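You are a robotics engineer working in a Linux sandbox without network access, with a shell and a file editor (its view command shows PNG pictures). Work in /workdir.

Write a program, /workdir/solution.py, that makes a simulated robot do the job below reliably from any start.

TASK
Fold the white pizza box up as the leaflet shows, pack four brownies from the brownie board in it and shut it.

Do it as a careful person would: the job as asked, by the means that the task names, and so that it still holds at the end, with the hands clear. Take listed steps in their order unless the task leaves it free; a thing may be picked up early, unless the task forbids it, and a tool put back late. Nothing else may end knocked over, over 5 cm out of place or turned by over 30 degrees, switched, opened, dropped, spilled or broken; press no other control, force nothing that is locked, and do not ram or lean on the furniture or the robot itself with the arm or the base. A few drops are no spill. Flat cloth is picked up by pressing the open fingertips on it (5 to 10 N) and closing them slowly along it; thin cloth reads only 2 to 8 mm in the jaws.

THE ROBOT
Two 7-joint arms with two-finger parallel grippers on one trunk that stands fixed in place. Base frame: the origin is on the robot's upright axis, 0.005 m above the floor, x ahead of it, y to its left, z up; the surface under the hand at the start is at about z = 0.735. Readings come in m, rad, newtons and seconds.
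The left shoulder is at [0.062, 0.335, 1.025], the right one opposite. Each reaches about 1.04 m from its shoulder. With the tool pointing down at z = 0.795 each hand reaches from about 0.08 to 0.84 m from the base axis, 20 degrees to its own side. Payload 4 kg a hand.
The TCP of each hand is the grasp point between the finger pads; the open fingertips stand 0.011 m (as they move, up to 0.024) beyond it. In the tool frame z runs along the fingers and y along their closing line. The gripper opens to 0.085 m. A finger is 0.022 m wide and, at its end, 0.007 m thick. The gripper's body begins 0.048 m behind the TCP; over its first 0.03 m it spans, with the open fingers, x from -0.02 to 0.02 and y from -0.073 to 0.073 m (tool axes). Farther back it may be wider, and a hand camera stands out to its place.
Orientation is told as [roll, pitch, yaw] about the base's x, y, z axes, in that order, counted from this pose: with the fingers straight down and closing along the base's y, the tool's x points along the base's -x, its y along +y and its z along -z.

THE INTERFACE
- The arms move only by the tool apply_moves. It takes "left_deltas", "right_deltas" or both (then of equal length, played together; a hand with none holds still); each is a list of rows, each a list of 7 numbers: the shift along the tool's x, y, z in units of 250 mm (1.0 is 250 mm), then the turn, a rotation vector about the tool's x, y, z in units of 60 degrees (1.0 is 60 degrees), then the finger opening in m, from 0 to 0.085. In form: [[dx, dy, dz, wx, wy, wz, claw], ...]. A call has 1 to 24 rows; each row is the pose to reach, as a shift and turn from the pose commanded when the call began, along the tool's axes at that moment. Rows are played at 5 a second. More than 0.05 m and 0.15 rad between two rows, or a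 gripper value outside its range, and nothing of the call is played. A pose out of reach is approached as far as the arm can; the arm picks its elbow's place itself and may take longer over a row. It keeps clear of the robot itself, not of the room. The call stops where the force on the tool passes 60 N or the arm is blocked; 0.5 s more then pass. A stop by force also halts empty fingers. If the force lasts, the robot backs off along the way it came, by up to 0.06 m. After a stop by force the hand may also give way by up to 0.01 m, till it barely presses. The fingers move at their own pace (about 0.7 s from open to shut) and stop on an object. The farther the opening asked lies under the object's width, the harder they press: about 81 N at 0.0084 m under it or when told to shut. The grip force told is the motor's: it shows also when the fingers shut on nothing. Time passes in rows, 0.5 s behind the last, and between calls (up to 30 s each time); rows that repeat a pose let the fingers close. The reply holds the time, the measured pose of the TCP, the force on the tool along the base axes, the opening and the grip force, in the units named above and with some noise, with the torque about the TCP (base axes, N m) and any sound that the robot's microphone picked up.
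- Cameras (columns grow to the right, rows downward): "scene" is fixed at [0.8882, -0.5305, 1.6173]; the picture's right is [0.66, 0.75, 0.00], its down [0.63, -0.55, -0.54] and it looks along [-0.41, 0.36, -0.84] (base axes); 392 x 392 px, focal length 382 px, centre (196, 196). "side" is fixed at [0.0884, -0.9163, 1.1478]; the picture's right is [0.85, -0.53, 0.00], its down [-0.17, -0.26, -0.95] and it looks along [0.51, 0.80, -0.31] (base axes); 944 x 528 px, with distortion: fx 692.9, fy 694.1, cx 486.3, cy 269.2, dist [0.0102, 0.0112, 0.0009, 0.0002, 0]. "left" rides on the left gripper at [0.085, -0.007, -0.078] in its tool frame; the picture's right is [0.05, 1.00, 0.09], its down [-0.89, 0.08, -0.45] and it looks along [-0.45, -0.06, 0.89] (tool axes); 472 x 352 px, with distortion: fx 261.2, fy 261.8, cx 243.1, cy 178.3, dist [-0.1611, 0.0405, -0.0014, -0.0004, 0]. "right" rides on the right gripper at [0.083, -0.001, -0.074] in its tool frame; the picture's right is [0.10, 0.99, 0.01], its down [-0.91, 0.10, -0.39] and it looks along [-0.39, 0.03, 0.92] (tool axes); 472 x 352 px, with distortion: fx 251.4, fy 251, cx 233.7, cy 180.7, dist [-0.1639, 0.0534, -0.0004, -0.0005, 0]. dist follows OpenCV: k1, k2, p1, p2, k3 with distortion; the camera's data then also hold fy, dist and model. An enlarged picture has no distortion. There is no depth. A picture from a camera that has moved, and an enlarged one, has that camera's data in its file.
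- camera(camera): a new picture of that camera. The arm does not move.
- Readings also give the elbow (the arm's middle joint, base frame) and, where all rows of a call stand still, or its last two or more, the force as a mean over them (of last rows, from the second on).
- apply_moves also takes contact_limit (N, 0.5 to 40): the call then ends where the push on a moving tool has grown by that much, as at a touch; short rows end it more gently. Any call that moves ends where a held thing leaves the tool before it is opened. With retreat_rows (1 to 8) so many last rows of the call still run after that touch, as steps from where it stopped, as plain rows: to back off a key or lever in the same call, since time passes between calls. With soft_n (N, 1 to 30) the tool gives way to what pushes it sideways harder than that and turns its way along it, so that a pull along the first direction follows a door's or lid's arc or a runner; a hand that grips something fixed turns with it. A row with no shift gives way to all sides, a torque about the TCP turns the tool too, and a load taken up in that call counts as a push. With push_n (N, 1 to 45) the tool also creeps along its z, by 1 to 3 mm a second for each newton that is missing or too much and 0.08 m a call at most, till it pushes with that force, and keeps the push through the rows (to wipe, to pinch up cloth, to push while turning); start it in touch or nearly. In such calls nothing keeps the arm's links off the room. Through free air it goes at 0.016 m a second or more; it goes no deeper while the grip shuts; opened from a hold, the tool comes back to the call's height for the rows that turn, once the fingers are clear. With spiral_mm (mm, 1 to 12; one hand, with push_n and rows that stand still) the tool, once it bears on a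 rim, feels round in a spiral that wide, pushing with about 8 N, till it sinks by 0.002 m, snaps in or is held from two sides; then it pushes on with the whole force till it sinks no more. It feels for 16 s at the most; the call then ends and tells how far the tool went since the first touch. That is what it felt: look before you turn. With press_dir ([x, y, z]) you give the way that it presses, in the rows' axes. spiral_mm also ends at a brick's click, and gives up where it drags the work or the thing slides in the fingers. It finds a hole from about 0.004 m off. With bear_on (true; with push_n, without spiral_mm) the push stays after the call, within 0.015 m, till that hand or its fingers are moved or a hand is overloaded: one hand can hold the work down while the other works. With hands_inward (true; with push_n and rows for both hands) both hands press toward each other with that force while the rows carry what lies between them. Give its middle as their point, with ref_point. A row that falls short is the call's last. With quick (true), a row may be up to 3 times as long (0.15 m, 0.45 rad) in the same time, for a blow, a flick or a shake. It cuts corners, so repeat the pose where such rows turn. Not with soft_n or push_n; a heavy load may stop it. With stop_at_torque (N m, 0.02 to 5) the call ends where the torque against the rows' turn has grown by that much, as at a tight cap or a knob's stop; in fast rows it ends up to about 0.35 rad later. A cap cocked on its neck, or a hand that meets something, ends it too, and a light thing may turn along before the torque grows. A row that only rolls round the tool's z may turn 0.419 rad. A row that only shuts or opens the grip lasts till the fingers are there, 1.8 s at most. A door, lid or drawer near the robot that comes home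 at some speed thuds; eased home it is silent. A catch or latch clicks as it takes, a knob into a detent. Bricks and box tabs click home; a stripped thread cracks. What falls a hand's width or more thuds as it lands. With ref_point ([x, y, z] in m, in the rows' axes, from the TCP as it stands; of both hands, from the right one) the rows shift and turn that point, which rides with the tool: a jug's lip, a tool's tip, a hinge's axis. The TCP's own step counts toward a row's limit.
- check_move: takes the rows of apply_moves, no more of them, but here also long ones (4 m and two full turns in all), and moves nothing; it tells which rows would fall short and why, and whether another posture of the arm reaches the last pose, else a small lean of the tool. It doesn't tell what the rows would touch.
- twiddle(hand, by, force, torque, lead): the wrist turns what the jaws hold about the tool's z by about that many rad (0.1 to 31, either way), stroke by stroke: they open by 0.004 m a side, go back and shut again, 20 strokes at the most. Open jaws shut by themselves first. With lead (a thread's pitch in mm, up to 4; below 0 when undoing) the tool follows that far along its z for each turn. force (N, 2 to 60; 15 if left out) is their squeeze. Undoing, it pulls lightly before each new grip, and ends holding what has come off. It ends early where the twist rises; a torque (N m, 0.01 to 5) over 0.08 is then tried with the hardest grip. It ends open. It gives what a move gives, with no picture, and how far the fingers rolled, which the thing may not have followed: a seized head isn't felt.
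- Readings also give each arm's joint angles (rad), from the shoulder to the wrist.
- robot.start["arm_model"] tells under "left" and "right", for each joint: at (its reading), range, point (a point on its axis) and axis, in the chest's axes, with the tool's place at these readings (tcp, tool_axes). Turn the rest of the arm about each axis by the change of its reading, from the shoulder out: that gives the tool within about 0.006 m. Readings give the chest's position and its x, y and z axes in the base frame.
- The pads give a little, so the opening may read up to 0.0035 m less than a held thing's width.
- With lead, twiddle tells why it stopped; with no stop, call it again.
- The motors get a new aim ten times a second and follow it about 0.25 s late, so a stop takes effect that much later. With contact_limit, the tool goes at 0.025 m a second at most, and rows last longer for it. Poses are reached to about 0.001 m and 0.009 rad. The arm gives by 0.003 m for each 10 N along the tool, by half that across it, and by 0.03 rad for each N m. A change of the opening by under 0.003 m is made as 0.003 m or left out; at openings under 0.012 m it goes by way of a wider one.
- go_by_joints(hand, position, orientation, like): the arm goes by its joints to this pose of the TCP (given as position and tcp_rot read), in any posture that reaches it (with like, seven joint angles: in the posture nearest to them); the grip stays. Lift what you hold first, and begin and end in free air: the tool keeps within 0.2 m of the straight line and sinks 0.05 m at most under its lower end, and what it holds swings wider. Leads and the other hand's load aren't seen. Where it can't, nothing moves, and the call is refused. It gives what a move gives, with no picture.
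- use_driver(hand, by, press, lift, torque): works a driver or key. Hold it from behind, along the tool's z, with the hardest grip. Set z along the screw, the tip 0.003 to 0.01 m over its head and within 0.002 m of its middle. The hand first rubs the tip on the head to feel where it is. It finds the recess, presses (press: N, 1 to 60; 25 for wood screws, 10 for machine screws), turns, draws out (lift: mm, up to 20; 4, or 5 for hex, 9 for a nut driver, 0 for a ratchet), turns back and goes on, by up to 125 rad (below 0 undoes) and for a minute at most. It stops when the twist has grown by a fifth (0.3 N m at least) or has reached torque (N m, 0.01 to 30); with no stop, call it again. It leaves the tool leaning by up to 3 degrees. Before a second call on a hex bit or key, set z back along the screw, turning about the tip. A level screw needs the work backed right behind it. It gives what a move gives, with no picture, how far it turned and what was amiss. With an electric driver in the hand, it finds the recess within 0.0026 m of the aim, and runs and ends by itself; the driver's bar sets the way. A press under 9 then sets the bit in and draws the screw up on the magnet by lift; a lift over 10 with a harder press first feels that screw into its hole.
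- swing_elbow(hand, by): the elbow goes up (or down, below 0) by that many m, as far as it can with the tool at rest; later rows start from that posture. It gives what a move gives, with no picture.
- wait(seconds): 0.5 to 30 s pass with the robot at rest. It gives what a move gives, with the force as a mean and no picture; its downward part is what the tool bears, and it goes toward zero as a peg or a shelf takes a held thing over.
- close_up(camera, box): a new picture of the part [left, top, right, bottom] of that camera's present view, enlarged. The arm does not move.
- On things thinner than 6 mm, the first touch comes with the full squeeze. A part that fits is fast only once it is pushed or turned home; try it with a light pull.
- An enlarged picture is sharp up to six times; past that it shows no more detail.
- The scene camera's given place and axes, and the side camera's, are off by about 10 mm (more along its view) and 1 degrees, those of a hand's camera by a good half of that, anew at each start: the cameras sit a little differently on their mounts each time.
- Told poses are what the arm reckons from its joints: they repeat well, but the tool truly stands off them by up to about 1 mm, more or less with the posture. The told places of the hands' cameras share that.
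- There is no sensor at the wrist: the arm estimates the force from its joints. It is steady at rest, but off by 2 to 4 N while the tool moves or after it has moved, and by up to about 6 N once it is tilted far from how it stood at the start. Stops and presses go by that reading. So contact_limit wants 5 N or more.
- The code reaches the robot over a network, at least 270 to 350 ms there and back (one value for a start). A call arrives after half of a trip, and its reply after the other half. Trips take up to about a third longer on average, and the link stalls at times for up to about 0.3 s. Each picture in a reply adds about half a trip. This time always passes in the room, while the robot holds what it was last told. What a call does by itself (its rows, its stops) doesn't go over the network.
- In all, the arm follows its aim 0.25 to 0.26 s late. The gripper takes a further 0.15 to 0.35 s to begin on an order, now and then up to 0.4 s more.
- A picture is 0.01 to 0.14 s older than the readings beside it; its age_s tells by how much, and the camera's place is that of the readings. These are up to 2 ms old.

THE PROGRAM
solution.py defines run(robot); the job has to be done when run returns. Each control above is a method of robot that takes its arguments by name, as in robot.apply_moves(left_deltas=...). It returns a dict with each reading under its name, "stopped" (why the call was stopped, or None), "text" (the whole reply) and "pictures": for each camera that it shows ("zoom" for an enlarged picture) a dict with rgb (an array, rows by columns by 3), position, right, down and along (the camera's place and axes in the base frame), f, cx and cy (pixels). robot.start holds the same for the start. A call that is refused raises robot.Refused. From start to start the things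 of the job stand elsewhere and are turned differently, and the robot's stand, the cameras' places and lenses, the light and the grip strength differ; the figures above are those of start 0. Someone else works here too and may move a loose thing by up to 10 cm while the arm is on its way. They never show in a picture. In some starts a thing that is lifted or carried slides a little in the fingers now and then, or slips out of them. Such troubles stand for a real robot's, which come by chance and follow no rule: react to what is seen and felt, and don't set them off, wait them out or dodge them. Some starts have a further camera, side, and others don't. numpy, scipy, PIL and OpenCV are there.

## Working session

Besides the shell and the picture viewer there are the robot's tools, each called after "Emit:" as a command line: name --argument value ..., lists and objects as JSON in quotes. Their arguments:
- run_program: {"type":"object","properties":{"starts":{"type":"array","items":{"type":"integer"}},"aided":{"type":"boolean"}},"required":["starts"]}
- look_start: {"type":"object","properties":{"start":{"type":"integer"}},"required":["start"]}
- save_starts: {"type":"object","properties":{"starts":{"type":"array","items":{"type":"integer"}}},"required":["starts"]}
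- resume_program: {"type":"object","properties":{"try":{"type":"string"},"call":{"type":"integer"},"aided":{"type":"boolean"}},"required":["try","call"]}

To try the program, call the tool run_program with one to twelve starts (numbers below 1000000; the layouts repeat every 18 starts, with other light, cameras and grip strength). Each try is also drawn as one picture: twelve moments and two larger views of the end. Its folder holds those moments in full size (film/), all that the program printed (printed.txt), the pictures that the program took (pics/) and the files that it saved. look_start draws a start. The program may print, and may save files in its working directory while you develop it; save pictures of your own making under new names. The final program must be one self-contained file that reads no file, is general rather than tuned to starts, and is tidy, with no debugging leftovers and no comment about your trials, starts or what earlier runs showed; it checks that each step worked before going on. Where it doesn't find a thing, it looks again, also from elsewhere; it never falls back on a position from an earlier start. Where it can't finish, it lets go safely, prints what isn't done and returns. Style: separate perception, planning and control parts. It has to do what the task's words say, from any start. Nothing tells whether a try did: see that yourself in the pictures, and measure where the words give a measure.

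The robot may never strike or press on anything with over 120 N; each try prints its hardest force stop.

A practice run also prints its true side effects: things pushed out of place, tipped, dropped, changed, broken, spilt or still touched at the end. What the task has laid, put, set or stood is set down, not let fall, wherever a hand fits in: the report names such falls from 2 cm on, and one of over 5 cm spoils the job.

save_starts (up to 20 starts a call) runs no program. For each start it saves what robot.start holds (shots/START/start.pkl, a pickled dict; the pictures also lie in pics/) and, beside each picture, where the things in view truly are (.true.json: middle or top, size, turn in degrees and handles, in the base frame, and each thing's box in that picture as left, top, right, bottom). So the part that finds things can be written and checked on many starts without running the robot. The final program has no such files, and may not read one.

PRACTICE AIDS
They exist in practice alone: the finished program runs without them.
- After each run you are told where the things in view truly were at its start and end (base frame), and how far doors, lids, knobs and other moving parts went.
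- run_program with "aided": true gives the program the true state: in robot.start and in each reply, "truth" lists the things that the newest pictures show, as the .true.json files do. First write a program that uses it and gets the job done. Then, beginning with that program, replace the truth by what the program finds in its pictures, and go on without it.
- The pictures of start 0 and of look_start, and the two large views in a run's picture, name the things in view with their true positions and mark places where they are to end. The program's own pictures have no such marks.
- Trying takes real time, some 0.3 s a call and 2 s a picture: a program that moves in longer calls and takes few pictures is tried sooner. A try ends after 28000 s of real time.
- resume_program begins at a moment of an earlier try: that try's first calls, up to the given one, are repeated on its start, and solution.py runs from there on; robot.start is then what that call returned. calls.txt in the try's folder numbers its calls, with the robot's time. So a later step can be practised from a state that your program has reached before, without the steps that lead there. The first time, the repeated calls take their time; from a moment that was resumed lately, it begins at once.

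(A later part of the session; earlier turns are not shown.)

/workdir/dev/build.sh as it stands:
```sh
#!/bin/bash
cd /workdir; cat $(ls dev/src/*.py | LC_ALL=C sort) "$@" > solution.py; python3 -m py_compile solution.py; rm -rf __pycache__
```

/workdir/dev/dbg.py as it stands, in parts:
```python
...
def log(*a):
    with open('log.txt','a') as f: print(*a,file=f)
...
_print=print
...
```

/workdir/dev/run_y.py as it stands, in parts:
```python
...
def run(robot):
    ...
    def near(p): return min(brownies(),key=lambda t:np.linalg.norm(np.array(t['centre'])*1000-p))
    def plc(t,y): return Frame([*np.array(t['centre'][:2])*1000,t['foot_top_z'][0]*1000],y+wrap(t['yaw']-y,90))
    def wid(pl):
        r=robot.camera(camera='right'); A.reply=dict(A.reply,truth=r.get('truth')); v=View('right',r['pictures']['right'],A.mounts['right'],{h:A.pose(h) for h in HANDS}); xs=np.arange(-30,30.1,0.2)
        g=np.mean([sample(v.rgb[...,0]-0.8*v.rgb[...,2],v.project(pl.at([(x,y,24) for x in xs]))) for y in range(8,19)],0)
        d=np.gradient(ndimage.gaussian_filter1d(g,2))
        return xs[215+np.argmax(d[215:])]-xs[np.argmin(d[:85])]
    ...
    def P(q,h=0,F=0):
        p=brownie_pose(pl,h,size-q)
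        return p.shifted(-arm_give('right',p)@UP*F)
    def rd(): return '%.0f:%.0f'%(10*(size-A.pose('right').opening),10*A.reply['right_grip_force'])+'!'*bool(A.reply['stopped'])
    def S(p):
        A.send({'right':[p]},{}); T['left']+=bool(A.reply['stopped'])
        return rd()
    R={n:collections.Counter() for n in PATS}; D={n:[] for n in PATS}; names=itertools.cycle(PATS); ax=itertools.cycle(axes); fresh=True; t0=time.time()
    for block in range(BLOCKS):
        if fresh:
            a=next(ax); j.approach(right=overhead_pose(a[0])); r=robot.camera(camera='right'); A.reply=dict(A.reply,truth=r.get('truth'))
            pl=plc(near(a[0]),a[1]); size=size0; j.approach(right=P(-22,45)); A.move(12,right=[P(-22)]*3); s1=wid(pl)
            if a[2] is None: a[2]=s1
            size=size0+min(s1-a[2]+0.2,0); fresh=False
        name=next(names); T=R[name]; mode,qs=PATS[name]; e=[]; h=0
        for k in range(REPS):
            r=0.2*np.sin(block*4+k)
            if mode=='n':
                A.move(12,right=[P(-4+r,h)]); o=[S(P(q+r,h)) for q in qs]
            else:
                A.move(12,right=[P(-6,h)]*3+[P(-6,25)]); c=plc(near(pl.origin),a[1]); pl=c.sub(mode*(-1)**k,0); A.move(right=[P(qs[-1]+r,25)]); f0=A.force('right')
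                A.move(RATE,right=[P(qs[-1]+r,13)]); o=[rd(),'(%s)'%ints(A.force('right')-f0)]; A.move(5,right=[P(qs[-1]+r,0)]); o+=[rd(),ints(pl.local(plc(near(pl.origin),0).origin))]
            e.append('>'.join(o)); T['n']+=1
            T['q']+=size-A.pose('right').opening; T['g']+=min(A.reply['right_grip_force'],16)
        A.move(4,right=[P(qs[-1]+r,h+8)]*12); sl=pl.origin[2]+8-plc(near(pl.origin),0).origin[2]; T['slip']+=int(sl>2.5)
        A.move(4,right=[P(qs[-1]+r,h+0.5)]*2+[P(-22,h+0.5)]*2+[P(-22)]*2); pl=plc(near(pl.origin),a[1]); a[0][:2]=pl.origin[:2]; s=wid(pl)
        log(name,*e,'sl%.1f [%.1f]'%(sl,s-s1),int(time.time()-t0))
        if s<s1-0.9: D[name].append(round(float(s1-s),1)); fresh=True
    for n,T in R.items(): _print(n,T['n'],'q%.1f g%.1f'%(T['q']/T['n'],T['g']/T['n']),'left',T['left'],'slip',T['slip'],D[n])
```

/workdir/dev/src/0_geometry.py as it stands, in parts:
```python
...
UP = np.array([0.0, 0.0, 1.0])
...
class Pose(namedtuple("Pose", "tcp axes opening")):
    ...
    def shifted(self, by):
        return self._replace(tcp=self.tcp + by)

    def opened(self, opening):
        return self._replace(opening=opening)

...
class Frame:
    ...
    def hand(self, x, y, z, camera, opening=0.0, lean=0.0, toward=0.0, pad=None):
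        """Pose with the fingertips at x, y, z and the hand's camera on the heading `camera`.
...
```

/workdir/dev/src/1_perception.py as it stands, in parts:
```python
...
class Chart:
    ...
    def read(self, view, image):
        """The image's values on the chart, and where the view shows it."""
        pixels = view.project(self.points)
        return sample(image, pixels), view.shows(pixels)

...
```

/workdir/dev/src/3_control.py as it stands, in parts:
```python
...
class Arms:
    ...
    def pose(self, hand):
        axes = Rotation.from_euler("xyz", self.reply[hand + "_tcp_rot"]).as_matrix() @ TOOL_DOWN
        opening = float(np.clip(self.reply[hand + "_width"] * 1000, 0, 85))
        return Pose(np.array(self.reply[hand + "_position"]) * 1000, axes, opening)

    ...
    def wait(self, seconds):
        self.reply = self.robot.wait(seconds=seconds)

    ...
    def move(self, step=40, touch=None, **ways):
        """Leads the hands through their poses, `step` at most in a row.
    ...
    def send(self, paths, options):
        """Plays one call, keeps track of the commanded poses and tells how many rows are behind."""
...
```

Emit:
run_program --starts '[92,95,87]' --aided true

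```text
start 92: the program ran to its end; ended at 1297 s after 773 calls; force stops 0; side effects: brownie broken; brownie broken; brownie broken; brownie broken; the hand isn't clear of brownie; picture: runs/146_start92/film.png
truly, at the start (base frame, m): white pizza box middle [0.477, 0.198, 0.736], turned -92.0 degrees; brownie middle [0.445, -0.04, 0.761], turned -142.0 degrees; white pizza box inside top [0.479, 0.198, 0.737], turned -92.0 degrees; brownie middle [0.418, -0.147, 0.761], turned 60.0 degrees; brownie middle [0.503, -0.207, 0.761], turned -26.0 degrees; brownie middle [0.539, -0.077, 0.761], turned -102.0 degrees; white pizza box back wall middle [0.575, 0.194, 0.736], turned to -0.0 degrees (shut 90.0, open 0.0); white pizza box left side middle [0.481, 0.306, 0.736], turned to 0.0 degrees (shut 90.0, open 0.0); white pizza box left back ear middle [0.579, 0.302, 0.736], turned to 0.0 degrees (shut 90.0, open 0.0); white pizza box front wall middle [0.379, 0.202, 0.736], turned to -0.0 degrees (shut 90.0, open 0.0); white pizza box right side middle [0.473, 0.09, 0.736], turned to 0.0 degrees (shut 90.0, open 0.0); white pizza box wall top middle [0.354, 0.203, 0.736], turned to -0.0 degrees (shut 90.0, open 0.0); white pizza box left front ear middle [0.381, 0.31, 0.736], turned to -0.0 degrees (shut 90.0, open 0.0); white pizza box right back ear middle [0.57, 0.086, 0.736], turned to 0.0 degrees (shut 90.0, open 0.0); white pizza box inner wall middle [0.329, 0.204, 0.736], turned to 0.0 degrees (shut 90.0, open 0.0); white pizza box lid middle [0.668, 0.191, 0.736], turned to 0.0 degrees (shut 90.0, open 0.0)
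truly, at the end (base frame, m): white pizza box middle [0.477, 0.198, 0.736], turned -92.0 degrees; brownie middle [0.446, -0.037, 0.761], turned -142.0 degrees; white pizza box inside top [0.479, 0.198, 0.737], turned -92.0 degrees; brownie middle [0.424, -0.143, 0.761], turned 60.0 degrees; brownie middle [0.504, -0.206, 0.761], turned -25.0 degrees; brownie middle [0.542, -0.082, 0.761], turned -102.0 degrees; brownie board middle [0.472, -0.126, 0.741], turned 67.0 degrees; white pizza box right back ear middle [0.57, 0.086, 0.736], turned to 0.0 degrees (shut 90.0, open 0.0); white pizza box right side middle [0.473, 0.09, 0.736], turned to 0.0 degrees (shut 90.0, open 0.0); white pizza box right lid wing middle [0.667, 0.092, 0.736], turned to 0.0 degrees (shut 90.0, open 0.0); box leaflet middle [0.759, -0.16, 0.867], turned -87.0 degrees; white pizza box right front ear middle [0.372, 0.094, 0.736], turned to -0.0 degrees (shut 90.0, open 0.0); white pizza box back wall middle [0.575, 0.194, 0.736], turned to -0.0 degrees (shut 90.0, open 0.0); white pizza box left side middle [0.481, 0.306, 0.736], turned to 0.0 degrees (shut 90.0, open 0.0); white pizza box left back ear middle [0.579, 0.302, 0.736], turned to 0.0 degrees (shut 90.0, open 0.0); white pizza box front wall middle [0.379, 0.202, 0.736], turned to -0.0 degrees (shut 90.0, open 0.0)
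truly, parts that move: white pizza box back wall turns from 90 (shut) to 0 (open) degrees: -0 at the start, -0 to -0 on the way, -0 at the end; white pizza box left side turns from 90 (shut) to 0 (open) degrees: 0 at the start, 0 to 0 on the way, 0 at the end; white pizza box left back ear turns from 90 (shut) to 0 (open) degrees: 0 at the start, 0 to 0 on the way, 0 at the end; white pizza box front wall turns from 90 (shut) to 0 (open) degrees: -0 at the start, -0 to -0 on the way, -0 at the end; white pizza box right side turns from 90 (shut) to 0 (open) degrees: 0 at the start, 0 to 0 on the way, 0 at the end; white pizza box wall top turns from 90 (shut) to 0 (open) degrees: -0 at the start, -0 to -0 on the way, -0 at the end; white pizza box left front ear turns from 90 (shut) to 0 (open) degrees: -0 at the start, -0 to -0 on the way, -0 at the end; white pizza box right back ear turns from 90 (shut) to 0 (open) degrees: 0 at the start, 0 to 0 on the way, 0 at the end
oneB 36 q5.1 g2.0 left 10 slip 3 [1.2, 2.6, 1.8, 1.6, 1.8, 2.0]
two0 36 q6.2 g1.3 left 7 slip 2 [3.4, 3.2, 3.2, 2.2]
big 36 q6.3 g1.3 left 6 slip 2 [3.6, 3.2, 3.4]
two 36 q6.8 g1.2 left 9 slip 2 [1.0, 1.8, 4.6, 1.0, 1.4, 4.2, 1.0]

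start 95: the program ran to its end; ended at 1137 s after 712 calls; force stops 0; side effects: brownie broken; brownie broken; the hand isn't clear of brownie; picture: runs/146_start95/film.png
truly, at the start (base frame, m): white pizza box middle [0.391, 0.291, 0.751], turned -24.0 degrees; brownie middle [0.406, -0.175, 0.775], turned -176.0 degrees; white pizza box inside top [0.391, 0.293, 0.752], turned -24.0 degrees; brownie middle [0.46, -0.02, 0.775], turned -162.0 degrees; brownie middle [0.385, -0.031, 0.775], turned -108.0 degrees; brownie middle [0.5, -0.121, 0.775], turned -112.0 degrees; white pizza box right side middle [0.49, 0.247, 0.751], turned to 0.0 degrees (shut 90.0, open 0.0); white pizza box right back ear middle [0.529, 0.337, 0.751], turned to 0.0 degrees (shut 90.0, open 0.0); white pizza box right front ear middle [0.449, 0.156, 0.751], turned to -0.0 degrees (shut 90.0, open 0.0); white pizza box back wall middle [0.43, 0.381, 0.751], turned to -0.0 degrees (shut 90.0, open 0.0); white pizza box front wall middle [0.351, 0.201, 0.751], turned to -0.0 degrees (shut 90.0, open 0.0); white pizza box wall top middle [0.341, 0.178, 0.751], turned to -0.0 degrees (shut 90.0, open 0.0); brownie board middle [0.446, -0.091, 0.755], turned 107.0 degrees; white pizza box inner wall middle [0.331, 0.156, 0.751], turned to 0.0 degrees (shut 90.0, open 0.0); white pizza box right lid wing middle [0.559, 0.429, 0.751], turned to 0.0 degrees (shut 90.0, open 0.0); box leaflet middle [0.77, -0.159, 0.882], turned -104.0 degrees
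truly, at the end (base frame, m): white pizza box middle [0.391, 0.291, 0.751], turned -24.0 degrees; brownie middle [0.412, -0.162, 0.775], turned -176.0 degrees; white pizza box inside top [0.391, 0.293, 0.752], turned -24.0 degrees; brownie middle [0.464, -0.011, 0.775], turned -162.0 degrees; brownie middle [0.386, -0.028, 0.775], turned -108.0 degrees; brownie middle [0.5, -0.114, 0.775], turned -112.0 degrees; brownie board middle [0.446, -0.091, 0.755], turned 107.0 degrees; white pizza box right front ear middle [0.449, 0.156, 0.751], turned to -0.0 degrees (shut 90.0, open 0.0); white pizza box inner wall middle [0.331, 0.156, 0.751], turned to 0.0 degrees (shut 90.0, open 0.0); white pizza box wall top middle [0.341, 0.178, 0.751], turned to -0.0 degrees (shut 90.0, open 0.0); white pizza box front wall middle [0.351, 0.201, 0.751], turned to -0.0 degrees (shut 90.0, open 0.0); white pizza box right side middle [0.49, 0.247, 0.751], turned to 0.0 degrees (shut 90.0, open 0.0); white pizza box right back ear middle [0.529, 0.337, 0.751], turned to 0.0 degrees (shut 90.0, open 0.0); white pizza box back wall middle [0.43, 0.381, 0.751], turned to -0.0 degrees (shut 90.0, open 0.0); white pizza box right lid wing middle [0.559, 0.429, 0.751], turned to 0.0 degrees (shut 90.0, open 0.0); white pizza box left side middle [0.292, 0.335, 0.751], turned to 0.0 degrees (shut 90.0, open 0.0)
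truly, parts that move: white pizza box right side turns from 90 (shut) to 0 (open) degrees: 0 at the start, 0 to 0 on the way, 0 at the end; white pizza box right back ear turns from 90 (shut) to 0 (open) degrees: 0 at the start, 0 to 0 on the way, 0 at the end; white pizza box right front ear turns from 90 (shut) to 0 (open) degrees: -0 at the start, -0 to -0 on the way, -0 at the end; white pizza box back wall turns from 90 (shut) to 0 (open) degrees: -0 at the start, -0 to -0 on the way, -0 at the end; white pizza box front wall turns from 90 (shut) to 0 (open) degrees: -0 at the start, -0 to -0 on the way, -0 at the end; white pizza box wall top turns from 90 (shut) to 0 (open) degrees: -0 at the start, -0 to -0 on the way, -0 at the end; white pizza box inner wall turns from 90 (shut) to 0 (open) degrees: 0 at the start, 0 to 0 on the way, 0 at the end; white pizza box right lid wing turns from 90 (shut) to 0 (open) degrees: 0 at the start, 0 to 0 on the way, 0 at the end
oneB 36 q4.7 g1.5 left 8 slip 12 []
two0 36 q5.8 g2.0 left 11 slip 12 [2.0]
big 36 q5.9 g1.7 left 10 slip 12 [1.2, 1.6]
two 36 q7.1 g2.0 left 11 slip 8 [3.6, 3.6]

start 87: the program ran to its end; ended at 1477 s after 696 calls; force stops 0; side effects: brownie broken; the hand isn't clear of brownie; picture: runs/146_start87/film.png
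truly, at the start (base frame, m): white pizza box middle [0.482, 0.128, 0.741], turned 10.0 degrees; brownie middle [0.586, -0.201, 0.765], turned 129.0 degrees; white pizza box inside top [0.482, 0.129, 0.742], turned 10.0 degrees; brownie middle [0.455, -0.223, 0.765], turned -31.0 degrees; brownie middle [0.483, -0.138, 0.765], turned -109.0 degrees; brownie middle [0.545, -0.27, 0.765], turned -23.0 degrees; brownie board middle [0.515, -0.214, 0.745], turned -113.0 degrees; white pizza box left side middle [0.375, 0.11, 0.741], turned to 0.0 degrees (shut 90.0, open 0.0); white pizza box front wall middle [0.498, 0.031, 0.741], turned to -0.0 degrees (shut 90.0, open 0.0); white pizza box back wall middle [0.466, 0.225, 0.741], turned to -0.0 degrees (shut 90.0, open 0.0); white pizza box left front ear middle [0.392, 0.011, 0.741], turned to -0.0 degrees (shut 90.0, open 0.0); white pizza box wall top middle [0.502, 0.006, 0.741], turned to -0.0 degrees (shut 90.0, open 0.0); white pizza box left back ear middle [0.359, 0.206, 0.741], turned to 0.0 degrees (shut 90.0, open 0.0); white pizza box inner wall middle [0.507, -0.018, 0.741], turned to 0.0 degrees (shut 90.0, open 0.0); white pizza box right side middle [0.589, 0.146, 0.741], turned to 0.0 degrees (shut 90.0, open 0.0); white pizza box right front ear middle [0.605, 0.047, 0.741], turned to -0.0 degrees (shut 90.0, open 0.0)
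truly, at the end (base frame, m): white pizza box middle [0.482, 0.128, 0.741], turned 10.0 degrees; brownie middle [0.416, -0.155, 0.755], turned 157.0 degrees; white pizza box inside top [0.482, 0.129, 0.742], turned 10.0 degrees; brownie middle [0.468, -0.098, 0.765], turned -176.0 degrees; brownie middle [0.455, -0.23, 0.765], turned -40.0 degrees; brownie middle [0.545, -0.27, 0.765], turned -23.0 degrees; white pizza box inner wall middle [0.507, -0.018, 0.741], turned to 0.0 degrees (shut 90.0, open 0.0); white pizza box wall top middle [0.502, 0.006, 0.741], turned to -0.0 degrees (shut 90.0, open 0.0); brownie board middle [0.515, -0.214, 0.745], turned -113.0 degrees; white pizza box left front ear middle [0.392, 0.011, 0.741], turned to -0.0 degrees (shut 90.0, open 0.0); white pizza box front wall middle [0.498, 0.031, 0.741], turned to -0.0 degrees (shut 90.0, open 0.0); white pizza box right front ear middle [0.605, 0.047, 0.741], turned to -0.0 degrees (shut 90.0, open 0.0); white pizza box left side middle [0.375, 0.11, 0.741], turned to 0.0 degrees (shut 90.0, open 0.0); white pizza box right side middle [0.589, 0.146, 0.741], turned to 0.0 degrees (shut 90.0, open 0.0); white pizza box back wall middle [0.466, 0.225, 0.741], turned to -0.0 degrees (shut 90.0, open 0.0); white pizza box left back ear middle [0.359, 0.206, 0.741], turned to 0.0 degrees (shut 90.0, open 0.0)
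truly, parts that move: white pizza box left side turns from 90 (shut) to 0 (open) degrees: 0 at the start, 0 to 0 on the way, 0 at the end; white pizza box front wall turns from 90 (shut) to 0 (open) degrees: -0 at the start, -0 to -0 on the way, -0 at the end; white pizza box back wall turns from 90 (shut) to 0 (open) degrees: -0 at the start, -0 to -0 on the way, -0 at the end; white pizza box left front ear turns from 90 (shut) to 0 (open) degrees: -0 at the start, -0 to -0 on the way, -0 at the end; white pizza box wall top turns from 90 (shut) to 0 (open) degrees: -0 at the start, -0 to -0 on the way, -0 at the end; white pizza box left back ear turns from 90 (shut) to 0 (open) degrees: 0 at the start, 0 to 0 on the way, 0 at the end; white pizza box inner wall turns from 90 (shut) to 0 (open) degrees: 0 at the start, 0 to 0 on the way, 0 at the end; white pizza box right side turns from 90 (shut) to 0 (open) degrees: 0 at the start, 0 to 0 on the way, 0 at the end
oneB 36 q0.1 g1.9 left 4 slip 12 []
two0 36 q1.0 g2.2 left 0 slip 10 [3.2]
big 36 q2.5 g2.3 left 4 slip 8 []
two 36 q3.8 g2.7 left 1 slip 4 [1.0]
```

```bash
cd /workdir && for s in 92 95; do head -20 runs/146_start$s/log.txt; done
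```

```text
oneB 16:14>63:18 28:3>59:10 16:10>63:15 sl0.0 [0.2] 30
two0 -4:0>24:9>70:15 -8:1>59:0>74:16 -4:1>28:14>59:7 sl-1.0 [-0.2] 58
big 28:17>51:8! 24:0>43:18 28:0>51:13 sl3.0 [-3.6] 80
two 4:10>51:9>78:17 8:10>55:7>98:21 12:13>59:9>59:13 sl-1.0 [-0.2] 116
oneB 31:8>55:13 16:4>63:8 -15:0>59:13 sl-1.0 [-0.2] 140
two0 -8:1>39:9>67:15 -4:1>24:9>70:12 -8:0>31:12>67:20 sl-1.0 [-0.4] 169
big 39:10>63:14 31:13>59:16 39:10>82:23 sl0.0 [-0.2] 192
two 4:17>59:13>59:6 8:7>55:13>55:10 4:12>51:22>78:13 sl0.0 [-0.4] 221
oneB 20:12>63:11 109:40>-35:14! 16:4>63:9 sl0.0 [0.0] 247
two0 -4:1>20:13>47:7! -8:0>20:1>86:0 -8:1>31:0>55:10 sl6.0 [-3.4] 273
big 113:55>74:12 20:7>70:13 109:5>51:11! sl1.0 [-0.2] 305
two 8:9>35:16!>82:13 8:1>51:9>74:7 8:0>47:13>82:12 sl0.0 [-1.0] 333
oneB 12:12>63:11 8:3>-50:11! 12:17>39:18! sl4.0 [-1.2] 367
two0 0:2>35:13>63:19 -4:1>31:14>67:13 -8:1>39:13>63:10 sl-1.0 [0.0] 403
big 20:13>70:15 24:13>74:16 113:49>-31:0! sl0.0 [-0.6] 428
two 8:8>55:17>-27:12! 4:0>43:9>67:10 4:11>47:17>78:18 sl0.0 [-0.6] 457
oneB 20:6>51:9! 12:13>43:15! 20:1>43:14 sl2.0 [-2.6] 481
two0 -4:1>28:16>67:9 -4:0>24:13>70:16 -8:1>39:9>67:8 sl0.0 [0.0] 518
big 24:4>70:10 31:8>67:15 31:13>67:5 sl0.0 [0.0] 541
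two 8:3>63:12>63:10 12:11>59:17>67:21! 8:1>51:7>78:12 sl0.0 [-1.8] 571
oneB 16:15>55:11 12:12>52:17 12:9>59:22 sl8.0 [-0.0] 32
two0 -13:2>19:9>59:21 -10:0>-2:0>59:17 -10:2>19:5>70:11 sl8.0 [-0.0] 61
big 23:0>70:18 26:16>70:15! 26:7>62:25 sl8.0 [-0.0] 86
two 12:5>48:13>77:8 5:11>34:13!>80:14 12:1>48:15>77:24 sl8.0 [-0.2] 117
oneB 16:11>52:19 12:16>52:19 12:6>48:22 sl8.0 [-0.2] 143
two0 1:0>26:8>70:23! 1:1>26:0>62:23 -2:0>23:1>62:16 sl8.0 [-0.2] 172
big 37:20>55:14 23:15>62:21 120:22>-20:1 sl8.0 [-0.4] 197
two 8:0>48:19>73:10 8:2>37:22>77:21 8:0>37:13>77:17 sl8.0 [-0.2] 227
oneB 12:4>59:21 19:9>59:14 16:8>55:10! sl8.0 [-0.4] 252
two0 -2:0>23:13>62:2! -10:1>23:6>59:18 -10:7>48:23>48:9 sl8.0 [-0.4] 279
big 23:7>62:24! 23:5>62:20 19:12>59:23 sl8.0 [-0.2] 304
two 8:4>48:4>77:25 8:1>127:86>-24:9! 8:0>41:0>55:20 sl8.0 [-3.6] 335
oneB 12:8>52:16 12:13>48:16 8:10>59:16! sl8.0 [0.0] 366
two0 -2:0>88:1>62:14 -2:4>23:11>-24:14! -10:1>19:19>55:20! sl8.0 [0.0] 395
big 26:5>62:21! 109:140>59:8 26:16>62:25! sl7.0 [0.0] 420
two 5:1>41:8>77:22! 8:4>48:14!>73:15 5:1>52:15!>73:10 sl6.0 [0.0] 450
oneB 16:14>52:13 12:10>52:4! 16:14>55:21! sl8.0 [-0.8] 474
two0 -10:0>19:8>59:20 -10:0>19:2>62:23 -2:1>23:8>62:19 sl8.0 [-0.8] 503
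big 19:12>70:9 19:5>55:20! 26:5>62:16 sl8.0 [-1.2] 529
two 5:13>52:24>70:15 12:9>48:19>77:23 8:6>52:22>77:16 sl2.0 [0.0] 567
```

```bash
cd /workdir && python3 - <<'E'
s=open('dev/run_y.py').read()
s=s.replace('''        return rd()
''','''        o=[rd()]; t=A.reply['time']; o.append('t%.1f'%(t-T['t']))
        for _ in range(WAITS): A.wait(0.5); o.append(rd())
        T['t']=A.reply['time']
        return ','.join(o)+'\\n  '*bool(WAITS)
''')
open('dev/run_y.py','w').write(s)
E
cat > /tmp/p.py <<'E'

PATS={'two':('n',(1,4,7,10))}; BLOCKS=3; REPS=2; RATE=2; WAITS=8
E
dev/build.sh dev/dbg.py /tmp/p.py dev/run_y.py
```

```text
(no output)
```

Emit:
run_program --starts '[92]' --aided true

```text
start 92: the program ran to its end; ended at 347 s after 244 calls; force stops 0; side effects: brownie broken; the hand isn't clear of brownie; picture: runs/147_start92/film.png
truly, at the start (base frame, m): white pizza box middle [0.477, 0.198, 0.736], turned -92.0 degrees; brownie middle [0.445, -0.04, 0.761], turned -142.0 degrees; white pizza box inside top [0.479, 0.198, 0.737], turned -92.0 degrees; brownie middle [0.418, -0.147, 0.761], turned 60.0 degrees; brownie middle [0.503, -0.207, 0.761], turned -26.0 degrees; brownie middle [0.539, -0.077, 0.761], turned -102.0 degrees; white pizza box back wall middle [0.575, 0.194, 0.736], turned to -0.0 degrees (shut 90.0, open 0.0); white pizza box left side middle [0.481, 0.306, 0.736], turned to 0.0 degrees (shut 90.0, open 0.0); white pizza box left back ear middle [0.579, 0.302, 0.736], turned to 0.0 degrees (shut 90.0, open 0.0); white pizza box front wall middle [0.379, 0.202, 0.736], turned to -0.0 degrees (shut 90.0, open 0.0); white pizza box right side middle [0.473, 0.09, 0.736], turned to 0.0 degrees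 (shut 90.0, open 0.0); white pizza box wall top middle [0.354, 0.203, 0.736], turned to -0.0 degrees (shut 90.0, open 0.0); white pizza box left front ear middle [0.381, 0.31, 0.736], turned to -0.0 degrees (shut 90.0, open 0.0); white pizza box right back ear middle [0.57, 0.086, 0.736], turned to 0.0 degrees (shut 90.0, open 0.0); white pizza box inner wall middle [0.329, 0.204, 0.736], turned to 0.0 degrees (shut 90.0, open 0.0); white pizza box lid middle [0.668, 0.191, 0.736], turned to 0.0 degrees (shut 90.0, open 0.0)
truly, at the end (base frame, m): white pizza box middle [0.477, 0.198, 0.736], turned -92.0 degrees; brownie middle [0.445, -0.038, 0.761], turned -143.0 degrees; white pizza box inside top [0.479, 0.198, 0.737], turned -92.0 degrees; brownie middle [0.417, -0.145, 0.761], turned 60.0 degrees; brownie middle [0.5, -0.207, 0.761], turned -26.0 degrees; brownie middle [0.537, -0.078, 0.761], turned -103.0 degrees; brownie board middle [0.469, -0.125, 0.741], turned 66.0 degrees; white pizza box right side middle [0.473, 0.09, 0.736], turned to 0.0 degrees (shut 90.0, open 0.0); white pizza box right front ear middle [0.372, 0.094, 0.736], turned to -0.0 degrees (shut 90.0, open 0.0); white pizza box back wall middle [0.575, 0.194, 0.736], turned to -0.0 degrees (shut 90.0, open 0.0); white pizza box left side middle [0.481, 0.306, 0.736], turned to 0.0 degrees (shut 90.0, open 0.0); white pizza box left back ear middle [0.579, 0.302, 0.736], turned to 0.0 degrees (shut 90.0, open 0.0); white pizza box front wall middle [0.379, 0.202, 0.736], turned to -0.0 degrees (shut 90.0, open 0.0); white pizza box right back ear middle [0.57, 0.086, 0.736], turned to 0.0 degrees (shut 90.0, open 0.0); white pizza box wall top middle [0.354, 0.203, 0.736], turned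 to -0.0 degrees (shut 90.0, open 0.0); white pizza box left front ear middle [0.381, 0.31, 0.736], turned to -0.0 degrees (shut 90.0, open 0.0)
truly, parts that move: white pizza box back wall turns from 90 (shut) to 0 (open) degrees: -0 at the start, -0 to -0 on the way, -0 at the end; white pizza box left side turns from 90 (shut) to 0 (open) degrees: 0 at the start, 0 to 0 on the way, 0 at the end; white pizza box left back ear turns from 90 (shut) to 0 (open) degrees: 0 at the start, 0 to 0 on the way, 0 at the end; white pizza box front wall turns from 90 (shut) to 0 (open) degrees: -0 at the start, -0 to -0 on the way, -0 at the end; white pizza box right side turns from 90 (shut) to 0 (open) degrees: 0 at the start, 0 to 0 on the way, 0 at the end; white pizza box wall top turns from 90 (shut) to 0 (open) degrees: -0 at the start, -0 to -0 on the way, -0 at the end; white pizza box left front ear turns from 90 (shut) to 0 (open) degrees: -0 at the start, -0 to -0 on the way, -0 at the end; white pizza box right back ear turns from 90 (shut) to 0 (open) degrees: 0 at the start, 0 to 0 on the way, 0 at the end
two 6 q10.9 g3.0 left 2 slip 0 [1.2, 7.2]
```

```bash
cd /workdir && cat runs/147_start92/log.txt
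```

```text
two 4:3,t18.0,4:14,4:7,8:0,4:11,4:6,4:7,4:14,4:8
  >63:17,t1.4,63:8,63:11,63:14,63:10,63:14,63:12,63:5,63:10
  >63:15,t1.0,63:14,63:13,63:12,63:14,63:12,63:8,63:13,63:15
  >113:41,t1.4,113:42,113:45,113:43,113:42,113:45,113:38,113:39,113:46
   4:1,t3.0,4:1,4:0,4:1,4:1,4:1,4:0,4:0,4:0
  >51:18,t1.6,51:8,51:9,47:12,47:10,51:14,51:11,51:16,51:14
  >74:13,t1.4,74:16,74:10,74:17,74:11,74:16,74:16,74:15,74:11
  >109:36,t1.3,109:35,109:34,109:36,109:35,109:45,109:37,109:38,109:39
   sl0.0 [-0.6] 144
two 8:11,t9.4,8:9,8:15,8:11,8:11,8:10,8:7,8:14,8:5
  >55:19,t1.4,55:13,55:10,55:10,55:13,55:8,55:7,55:10,55:11
  >55:13,t1.0,55:12,55:13,55:7,55:14,55:7,55:7,55:4,55:12
  >106:26,t1.9,106:28,106:32,106:25,106:33,106:29,106:27,106:27,106:30
   8:0,t2.8,8:1,8:1,8:0,8:0,8:2,8:0,8:1,8:2
  >43:7,t1.5,43:15,43:22,43:7,43:16,39:11,43:10,39:14,43:7
  >20:12!,t1.6,82:13,82:14,82:10,82:20,82:11,82:21,82:22,82:17
  >117:37,t1.5,117:41,117:37,117:37,117:40,117:40,117:38,117:36,117:38
   sl0.0 [-1.2] 278
two 4:3,t18.9,4:6,4:12,4:9,4:8,4:13,4:10,8:3,4:12
  >63:11,t1.5,63:8,63:11,63:11,63:12,63:13,63:13,63:9,63:17
  >63:16,t1.0,63:10,63:15,63:13,63:16,63:11,63:8,63:17,63:11
  >94:6!,t1.8,98:6,98:15,94:11,98:1,98:10,98:6,98:11,98:11
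   4:1,t3.0,4:1,4:1,4:1,4:0,4:0,4:1,4:0,4:0
  >35:0,t1.6,35:1,35:2,35:0,35:1,35:1,35:1,35:1,35:0
  >63:1,t1.5,63:1,63:1,63:2,63:0,63:0,63:2,63:1,63:0
  >113:12,t1.5,113:10,113:12,113:19,113:11,113:7,113:15,113:12,113:15
   sl0.0 [-7.2] 406
```

```bash
cd /workdir && python3 - <<'E'
s=open('dev/run_y.py').read()
a=s.index("    def P(q"); b=s.index("    R={n:")
s=s[:a]+'''    def P(q,h=0,lean=8,x=0,y=2): return pl.hand(x,y,4+h,90,size-q,lean,-90)
    Q=lambda:size-A.pose('right').opening
    def S(*p,**k):
        A.send({'right':list(p)},k); st=bool(A.reply['stopped']); T['left']+=st; q=Q(); A.wait(0.5); d=p[-1].opening-A.pose('right').opening
        T['dev']+=abs(d)>0.95 or abs(q-Q())>0.95
        return ('%.0f~'%(10*q) if abs(q-Q())>0.5 else '')+'%.0f:%.0f'%(10*Q(),10*A.reply['right_grip_force'])+'!'*st
'''+s[b:]
a=s.index("        name=next(names)"); b=s.index("        log(name,*e")
s=s[:a]+'''        name=next(names); T=R[name]; e=[]
        for k in range(REPS):
            r=0.2*np.sin(block*4+k); steps=PATS[name](lambda q,*a,**k:P(q+r,*a,**k))
            A.move(12,right=[A.commanded['right'].opened(size+4)]*3+steps[0]); e.append('>'.join(S(*p) for p in steps[1:])); T['n']+=1
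            T['q']+=Q(); T['g']+=min(A.reply['right_grip_force'],16)
            A.move(5,right=[steps[0][-1]._replace(opening=steps[-1][-1].opening)])
        c=A.commanded['right']; A.move(4,right=[c.shifted(8*UP)]*10); sl=pl.origin[2]+8-plc(near(pl.origin),0).origin[2]; T['slip']+=int(sl>2.5)
        A.move(4,right=[c]*2+[c.opened(size+22)]*2+[P(-22)]*2); pl=plc(near(pl.origin),a[1]); a[0][:2]=pl.origin[:2]; s=wid(pl)
'''+s[b:]
s=s.replace("'left',T['left']","'dev',T['dev'],'left',T['left']")
open('dev/run_y.py','w').write(s)
E
cat > /tmp/p.py <<'E'

PATS={'plain':lambda P:[[P(-4)],[P(1)],[P(4.2)]],
'rise':lambda P:[[P(-4)],[P(1)],[P(4.2,h) for h in (0.6,1.2,1.8,2.4,3,3.6)]],
'fast':lambda P:[[P(-4)],[P(1)],[P(4.2,1.5)]],
'lean0':lambda P:[[P(-4,lean=0)],[P(1,lean=0)],[P(4.2,lean=0)]],
'top':lambda P:[[P(-4,15)],[P(1,15)],[P(4.2,15)]],
'rows':lambda P:[[P(-4)],[P(q) for q in np.linspace(-3.6,4.2,24)]],
'lean30':lambda P:[[P(-4,4,lean=30,y=6)],[P(1,4,lean=30,y=6)],[P(4.2,4,lean=30,y=6)]],
'air':lambda P:[[P(-14)],[P(-9,1.5)],[P(-5.8,3)]],
}; BLOCKS=32; REPS=4
E
dev/build.sh dev/dbg.py /tmp/p.py dev/run_y.py
```

```text
(no output)
```

Emit:
run_program --starts '[92]' --aided true

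```text
start 92: the program ran to its end; ended at 1561 s after 930 calls; force stops 0; side effects: brownie broken; brownie broken; the hand isn't clear of brownie; picture: runs/148_start92/film.png
truly, at the start (base frame, m): white pizza box middle [0.477, 0.198, 0.736], turned -92.0 degrees; brownie middle [0.445, -0.04, 0.761], turned -142.0 degrees; white pizza box inside top [0.479, 0.198, 0.737], turned -92.0 degrees; brownie middle [0.418, -0.147, 0.761], turned 60.0 degrees; brownie middle [0.503, -0.207, 0.761], turned -26.0 degrees; brownie middle [0.539, -0.077, 0.761], turned -102.0 degrees; white pizza box back wall middle [0.575, 0.194, 0.736], turned to -0.0 degrees (shut 90.0, open 0.0); white pizza box left side middle [0.481, 0.306, 0.736], turned to 0.0 degrees (shut 90.0, open 0.0); white pizza box left back ear middle [0.579, 0.302, 0.736], turned to 0.0 degrees (shut 90.0, open 0.0); white pizza box front wall middle [0.379, 0.202, 0.736], turned to -0.0 degrees (shut 90.0, open 0.0); white pizza box right side middle [0.473, 0.09, 0.736], turned to 0.0 degrees (shut 90.0, open 0.0); white pizza box wall top middle [0.354, 0.203, 0.736], turned to -0.0 degrees (shut 90.0, open 0.0); white pizza box left front ear middle [0.381, 0.31, 0.736], turned to -0.0 degrees (shut 90.0, open 0.0); white pizza box right back ear middle [0.57, 0.086, 0.736], turned to 0.0 degrees (shut 90.0, open 0.0); white pizza box inner wall middle [0.329, 0.204, 0.736], turned to 0.0 degrees (shut 90.0, open 0.0); white pizza box lid middle [0.668, 0.191, 0.736], turned to 0.0 degrees (shut 90.0, open 0.0)
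truly, at the end (base frame, m): white pizza box middle [0.477, 0.198, 0.736], turned -92.0 degrees; brownie middle [0.52, -0.154, 0.76], turned -76.0 degrees; white pizza box inside top [0.479, 0.198, 0.737], turned -92.0 degrees; brownie middle [0.435, -0.193, 0.761], turned 58.0 degrees; brownie middle [0.561, -0.106, 0.761], turned -97.0 degrees; brownie middle [0.513, -0.24, 0.76], turned -22.0 degrees; brownie board middle [0.497, -0.158, 0.741], turned 73.0 degrees; box leaflet middle [0.759, -0.16, 0.867], turned -87.0 degrees; white pizza box right back ear middle [0.57, 0.086, 0.736], turned to 0.0 degrees (shut 90.0, open 0.0); white pizza box right side middle [0.473, 0.09, 0.736], turned to 0.0 degrees (shut 90.0, open 0.0); white pizza box back wall middle [0.575, 0.194, 0.736], turned to -0.0 degrees (shut 90.0, open 0.0); white pizza box left side middle [0.481, 0.306, 0.736], turned to 0.0 degrees (shut 90.0, open 0.0); white pizza box left back ear middle [0.579, 0.302, 0.736], turned to 0.0 degrees (shut 90.0, open 0.0); white pizza box front wall middle [0.379, 0.202, 0.736], turned to -0.0 degrees (shut 90.0, open 0.0); white pizza box wall top middle [0.354, 0.203, 0.736], turned to -0.0 degrees (shut 90.0, open 0.0); white pizza box left front ear middle [0.381, 0.31, 0.736], turned to -0.0 degrees (shut 90.0, open 0.0)
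truly, parts that move: white pizza box back wall turns from 90 (shut) to 0 (open) degrees: -0 at the start, -0 to -0 on the way, -0 at the end; white pizza box left side turns from 90 (shut) to 0 (open) degrees: 0 at the start, 0 to 0 on the way, 0 at the end; white pizza box left back ear turns from 90 (shut) to 0 (open) degrees: 0 at the start, 0 to 0 on the way, 0 at the end; white pizza box front wall turns from 90 (shut) to 0 (open) degrees: -0 at the start, -0 to -0 on the way, -0 at the end; white pizza box right side turns from 90 (shut) to 0 (open) degrees: 0 at the start, 0 to 0 on the way, 0 at the end; white pizza box wall top turns from 90 (shut) to 0 (open) degrees: -0 at the start, -0 to -0 on the way, -0 at the end; white pizza box left front ear turns from 90 (shut) to 0 (open) degrees: -0 at the start, -0 to -0 on the way, -0 at the end; white pizza box right back ear turns from 90 (shut) to 0 (open) degrees: 0 at the start, 0 to 0 on the way, 0 at the end
plain 16 q4.9 g1.2 dev 7 left 3 slip 1 [1.8]
rise 16 q4.6 g0.7 dev 3 left 4 slip 4 [1.2, 2.8, 1.8]
fast 16 q4.7 g0.8 dev 8 left 0 slip 3 [7.2, 1.4, 20.0]
lean0 16 q4.9 g1.2 dev 9 left 2 slip 3 [2.2]
top 16 q5.1 g1.2 dev 10 left 2 slip 2 [1.8]
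rows 16 q3.9 g1.1 dev 4 left 0 slip 2 [1.2]
lean30 16 q4.9 g1.2 dev 8 left 4 slip 2 [1.2, 2.0]
air 16 q-5.9 g0.0 dev 0 left 0 slip 4 []
```

```bash
cd /workdir && sort -s -k1,1 runs/148_start92/log.txt
```

```text
air -97:0>-54:1 -97:0>-62:0 -97:0>-62:0 -97:0>-62:1 sl8.0 [12.6] 439
air -98:0>-55:0 -98:1>-62:0 -98:0>-62:0 -98:1>-55:0 sl8.0 [0.4] 820
air -90:0>-59:0 -90:0>-59:2 -90:1>-59:0 -90:1>-59:0 sl8.0 [0.0] 1266
air -97:0>-62:1 -97:0>-62:0 -97:0>-54:1 -86:0>-54:1 sl8.0 [-0.2] 1676
fast 4:11>63:8 8:12>63:14 4:3>59:13 0:11>59:11 sl4.0 [-0.2] 173
fast 4:0>43:1 4:1>35:1 4:1>35:0 4:0>35:1 sl8.0 [-7.2] 536
fast 6:16>60:9 6:0>127~37:14 10:0>37:4 6:1>45:18 sl6.0 [-1.4] 992
fast 8:1>51:5 4:1>39:13 12:1>39:16 8:0>55:4 sl1.0 [-20.0] 1437
lean0 8:9>51:7 4:6>59:16 8:2>55:9 4:9>63:15 sl0.0 [0.0] 225
lean0 4:4>31:13! 12:5>39:9! 16:1>43:9 12:1>39:5 sl8.0 [-2.2] 593
lean0 8:5>62:16 11:5>58:14 8:12>62:13 4:12>58:20 sl4.0 [0.0] 1061
lean0 8:2>43:17 4:1>39:14 4:0>39:12 12:0>43:8 sl3.0 [-0.2] 1490
lean30 8:2>31:9! 4:1>39:16 12:1>47:18 12:0>55:16 sl1.0 [-1.2] 398
lean30 4:9>63:14 8:7>59:8 8:11>43:1! 12:0>39:15 sl4.0 [-2.0] 780
lean30 8:7>-47~50:5! 11:5>50:14! 8:7>54:11 8:8>62:12 sl1.0 [-0.2] 1233
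lean30 8:1>55:12 12:1>55:9 8:0>43:16 4:0>39:12 sl6.0 [-0.2] 1642
plain 8:8>39:16! 12:1>47:21 8:1>55:19 8:0>47:10 sl1.0 [-1.8] 52
plain 4:1>43:0 16:1>43:0 4:1>43:3 4:0>35:1 sl8.0 [4.2] 472
plain 8:13>55:11 19:16>47:12 8:11>19~55:18! 16:19>43:9! sl0.0 [0.6] 876
plain 8:13>62:13 4:4>58:16 8:8>54:17 4:7>58:18 sl2.0 [0.0] 1322
rise 4:8>63:8 8:8>35:7! 8:1>59:9 12:0>47:11 sl4.0 [-1.2] 111
rise 4:1>35:1 4:1>35:1 4:0>43:1 4:0>43:1 sl8.0 [5.0] 506
rise 16:16>43:11 16:17>47:13 19:5>35:11! 12:1>43:4! sl3.0 [-2.8] 930
rise 4:3>62:16 8:10>39:5! 11:0>50:10 11:1>50:9 sl3.0 [-1.8] 1375
rows 35:12 51:10 43:6 35:13 sl2.0 [-0.6] 348
rows 39:8 43:14 28:13 28:9 sl8.0 [-1.2] 719
rows 43:11 31:6 47:14 50:10 sl0.0 [0.0] 1175
rows 39:17 35:9 35:10 39:10 sl4.0 [0.0] 1595
top 4:1>59:9 8:10>55:13 4:15>31:10! 4:2>39:14 sl8.0 [-1.8] 279
top 4:5>63:10 0:6>31:13! 8:17>55:18 4:3>63:16 sl0.0 [-0.2] 660
top 4:7>58:9 8:4>54:13 4:13>62:17 11:8>58:7 sl1.0 [0.0] 1116
top 4:1>39:13 12:1>47:11 8:0>55:12 8:1>39:14 sl8.0 [-0.2] 1544
```

```bash
cd /workdir && python3 - <<'E'
s=open('dev/run_y.py').read()
a=s.index("        name=next(names)"); b=s.index("        c=A.commanded['right']; A.move(4")
s=s[:a]+'''        name=next(names); T=R[name]; e=[]
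        for k in range(REPS):
            r=0.2*np.sin(block*4+k); q0,d,n=PATS[name]
            A.move(12,right=[P(-4+r)]*3); o=[S(P(q0+r))]
            for _ in range(n): o.append(S(P(Q()+d)))
            e.append('>'.join(o)); T['n']+=1
            T['q']+=Q(); T['g']+=min(A.reply['right_grip_force'],16)
'''+s[b:]
s=s.replace("abs(d)>0.95 or ","d>2 or ")
open('dev/run_z.py','w').write(s)
E
cat > /tmp/p.py <<'E'

PATS={'d1.2':(0.7,1.2,3),'d1.7':(0.7,1.7,2),'d2.1':(0.7,2.1,2),'d2.5':(0.7,2.5,2)}; BLOCKS=20; REPS=4
E
dev/build.sh dev/dbg.py /tmp/p.py dev/run_z.py
```

```text
(no output)
```

Emit:
run_program --starts '[92]' --aided true

```text
start 92: the program ran to its end; ended at 1035 s after 709 calls; force stops 0; side effects: brownie broken; brownie broken; the hand isn't clear of brownie; picture: runs/149_start92/film.png
truly, at the start (base frame, m): white pizza box middle [0.477, 0.198, 0.736], turned -92.0 degrees; brownie middle [0.445, -0.04, 0.761], turned -142.0 degrees; white pizza box inside top [0.479, 0.198, 0.737], turned -92.0 degrees; brownie middle [0.418, -0.147, 0.761], turned 60.0 degrees; brownie middle [0.503, -0.207, 0.761], turned -26.0 degrees; brownie middle [0.539, -0.077, 0.761], turned -102.0 degrees; white pizza box back wall middle [0.575, 0.194, 0.736], turned to -0.0 degrees (shut 90.0, open 0.0); white pizza box left side middle [0.481, 0.306, 0.736], turned to 0.0 degrees (shut 90.0, open 0.0); white pizza box left back ear middle [0.579, 0.302, 0.736], turned to 0.0 degrees (shut 90.0, open 0.0); white pizza box front wall middle [0.379, 0.202, 0.736], turned to -0.0 degrees (shut 90.0, open 0.0); white pizza box right side middle [0.473, 0.09, 0.736], turned to 0.0 degrees (shut 90.0, open 0.0); white pizza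 box wall top middle [0.354, 0.203, 0.736], turned to -0.0 degrees (shut 90.0, open 0.0); white pizza box left front ear middle [0.381, 0.31, 0.736], turned to -0.0 degrees (shut 90.0, open 0.0); white pizza box right back ear middle [0.57, 0.086, 0.736], turned to 0.0 degrees (shut 90.0, open 0.0); white pizza box inner wall middle [0.329, 0.204, 0.736], turned to 0.0 degrees (shut 90.0, open 0.0); white pizza box lid middle [0.668, 0.191, 0.736], turned to 0.0 degrees (shut 90.0, open 0.0)
truly, at the end (base frame, m): white pizza box middle [0.477, 0.198, 0.736], turned -92.0 degrees; brownie middle [0.442, -0.039, 0.761], turned -142.0 degrees; white pizza box inside top [0.479, 0.198, 0.737], turned -92.0 degrees; brownie middle [0.417, -0.146, 0.761], turned 60.0 degrees; brownie middle [0.482, -0.148, 0.761], turned -24.0 degrees; brownie middle [0.539, -0.079, 0.761], turned -102.0 degrees; brownie board middle [0.472, -0.126, 0.741], turned 67.0 degrees; white pizza box right back ear middle [0.57, 0.086, 0.736], turned to 0.0 degrees (shut 90.0, open 0.0); white pizza box right side middle [0.473, 0.09, 0.736], turned to 0.0 degrees (shut 90.0, open 0.0); white pizza box right lid wing middle [0.667, 0.092, 0.736], turned to 0.0 degrees (shut 90.0, open 0.0); box leaflet middle [0.759, -0.16, 0.867], turned -87.0 degrees; white pizza box right front ear middle [0.372, 0.094, 0.736], turned to -0.0 degrees (shut 90.0, open 0.0); white pizza box back wall middle [0.575, 0.194, 0.736], turned to -0.0 degrees (shut 90.0, open 0.0); white pizza box left side middle [0.481, 0.306, 0.736], turned to 0.0 degrees (shut 90.0, open 0.0); white pizza box left back ear middle [0.579, 0.302, 0.736], turned to 0.0 degrees (shut 90.0, open 0.0); white pizza box front wall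 middle [0.379, 0.202, 0.736], turned to -0.0 degrees (shut 90.0, open 0.0)
truly, parts that move: white pizza box back wall turns from 90 (shut) to 0 (open) degrees: -0 at the start, -0 to -0 on the way, -0 at the end; white pizza box left side turns from 90 (shut) to 0 (open) degrees: 0 at the start, 0 to 0 on the way, 0 at the end; white pizza box left back ear turns from 90 (shut) to 0 (open) degrees: 0 at the start, 0 to 0 on the way, 0 at the end; white pizza box front wall turns from 90 (shut) to 0 (open) degrees: -0 at the start, -0 to -0 on the way, -0 at the end; white pizza box right side turns from 90 (shut) to 0 (open) degrees: 0 at the start, 0 to 0 on the way, 0 at the end; white pizza box wall top turns from 90 (shut) to 0 (open) degrees: -0 at the start, -0 to -0 on the way, -0 at the end; white pizza box left front ear turns from 90 (shut) to 0 (open) degrees: -0 at the start, -0 to -0 on the way, -0 at the end; white pizza box right back ear turns from 90 (shut) to 0 (open) degrees: 0 at the start, 0 to 0 on the way, 0 at the end
d1.2 20 q1.3 g0.6 dev 4 left 4 slip 4 [3.0]
d1.7 20 q1.5 g0.4 dev 4 left 3 slip 5 [4.4, 2.4, 1.2, 1.4]
d2.1 20 q5.4 g0.9 dev 1 left 1 slip 1 [2.4]
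d2.5 20 q6.5 g1.3 dev 3 left 6 slip 0 [4.4]
```

```bash
cd /workdir && sort -s -k1,1 runs/149_start92/log.txt
```

```text
d1.2 4:15>4:3>4:7>4:10 4:12>4:8>4:11>4:4 4:13>20:15!>8~35:16>35:14 8:12>12:8>24:9>24:10 sl2.0 [-0.2] 78
d1.2 4:3>8:3>47:10>51:14! 4:0>4:0>4:1>4:1 4:0>4:0>4:0>4:1 4:1>4:1>4:0>4:0 sl8.0 [-3.0] 296
d1.2 8:5>20:12!>59~24:18>24:15 8:1>8:1>8:1>8:0 8:1>8:0>8:0>8:0 8:1>8:0>8:1>8:1 sl8.0 [-0.8] 513
d1.2 8:6>20:10>28:16>55~43:17 4:2>4:1>4:0>4:1 4:0>4:1>4:0>4:0 4:2>4:0>4:1>4:1 sl8.0 [-0.8] 717
d1.2 4:13>4:5>4:6>4:12 4:4>12:6>12:12>12:8 4:12>20:7!>20:12>20:12 0:5>0:5>0:5>0:3 sl8.0 [0.0] 933
d1.7 4:14>31:8>74:16 4:5>47:17>51~35:0! 12:0>12:1>12:2 12:0>12:1>12:0 sl8.0 [-4.4] 122
d1.7 4:7>31:13>39:30! 4:0>4:1>4:1 4:1>4:0>4:1 4:1>4:0>4:1 sl8.0 [-2.4] 341
d1.7 8:1>8:0>8:1 8:0>8:1>8:1 8:0>8:0>8:1 8:2>8:1>8:1 sl8.0 [-1.2] 543
d1.7 4:1>4:0>4:1 4:0>4:0>4:1 4:2>4:0>4:1 4:2>4:1>4:2 sl8.0 [-0.8] 746
d1.7 4:16>20:12!>121~35:18 8:1>8:1>8:1 8:1>8:1>8:0 8:0>8:0>8:0 sl8.0 [-1.4] 971
d2.1 8:4>35:6>63:8 4:5>31:5>55:15 4:14>31:13>59:5 0:3>28:12>55:16 sl0.0 [0.0] 190
d2.1 4:13>31:9>59:13 0:5>28:9>51:6 4:10>31:7>59:10 8:9>35:15>63:13 sl0.0 [0.2] 409
d2.1 4:10>35:4>-27~70:19! 4:7>31:5>55:11 8:6>35:13>59:15 0:11>24:13>55:8 sl0.0 [0.0] 612
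d2.1 4:0>28:15>55:10 8:1>31:15>59:14 4:1>31:8>55:11 8:3>35:16>63:9 sl0.0 [-0.8] 802
d2.1 8:0>35:0>35:0 8:0>35:0>35:1 8:1>35:2>35:0 8:1>35:1>35:1 sl8.0 [-2.4] 1009
d2.5 4:14>-70~31:4!>67:9 4:4>39:9>70:13 8:11>47:12>82:21 0:2>39:1>74:13 sl0.0 [0.0] 251
d2.5 0:1>39:13>74:10 4:5>31:7!>67:14 0:2>35:13>70:19 0:8>35:8>67:10 sl0.0 [0.2] 469
d2.5 4:7>24:13!>51:13 4:1>-27~20:5!>47:13 8:11>43:8>70:11 4:0>28:15>55:20 sl-1.0 [-0.8] 670
d2.5 4:0>31:4>67:11 8:1>43:12>55:7! 0:3>28:1>55:12 8:0>35:0>63:14 sl2.0 [-4.4] 852
d2.5 8:3>39:18>67:12 8:15>47:16>82:19 0:12>35:6>67:14 4:9>-19~20:6!>55:8 sl0.0 [-0.8] 1077
```

```bash
cd /workdir && python3 - <<'E'
s=open('dev/run_z.py').read()
s=s.replace('''    def P(q,h=0,lean''','''    o=[]
    for d in (1.5,1.6,1.7,1.8,1.9,1.97,2.03,2.1,2.2):
        m=0
        for k in range(6):
            c=A.commanded['right']; A.move(right=[c.opened(44+10*(k%2)+0.07*k)]); w=A.pose('right').opening; A.move(right=[c.opened(w-d)]); m+=w-A.pose('right').opening>1.2
        o.append('%.2f:%d'%(d,m))
    _print(*o)
    def P(q,h=0,lean''')
s=s.replace("            for _ in range(n): o.append(S(P(Q()+d)))","""            for _ in range(n):
                q=Q(); c=A.reply['right_grip_force']>0.25; o.append(S(P(q+d))); T['c']+=c; T['over']+=Q()-q>3.3; T['out']+=Q()-q<1""")
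s=s.replace("'dev',T['dev'],","'contact',T['c'],'over',T['over'],'out',T['out'],'dev',T['dev'],")
open('dev/run_z.py','w').write(s)
E
cat > /tmp/p.py <<'E'

PATS={'d1.9':(0.9,1.9,2),'d2.05':(0.9,2.05,2),'d2.2':(0.9,2.2,2)}; BLOCKS=24; REPS=4
E
dev/build.sh dev/dbg.py /tmp/p.py dev/run_z.py
```

```text
(no output)
```

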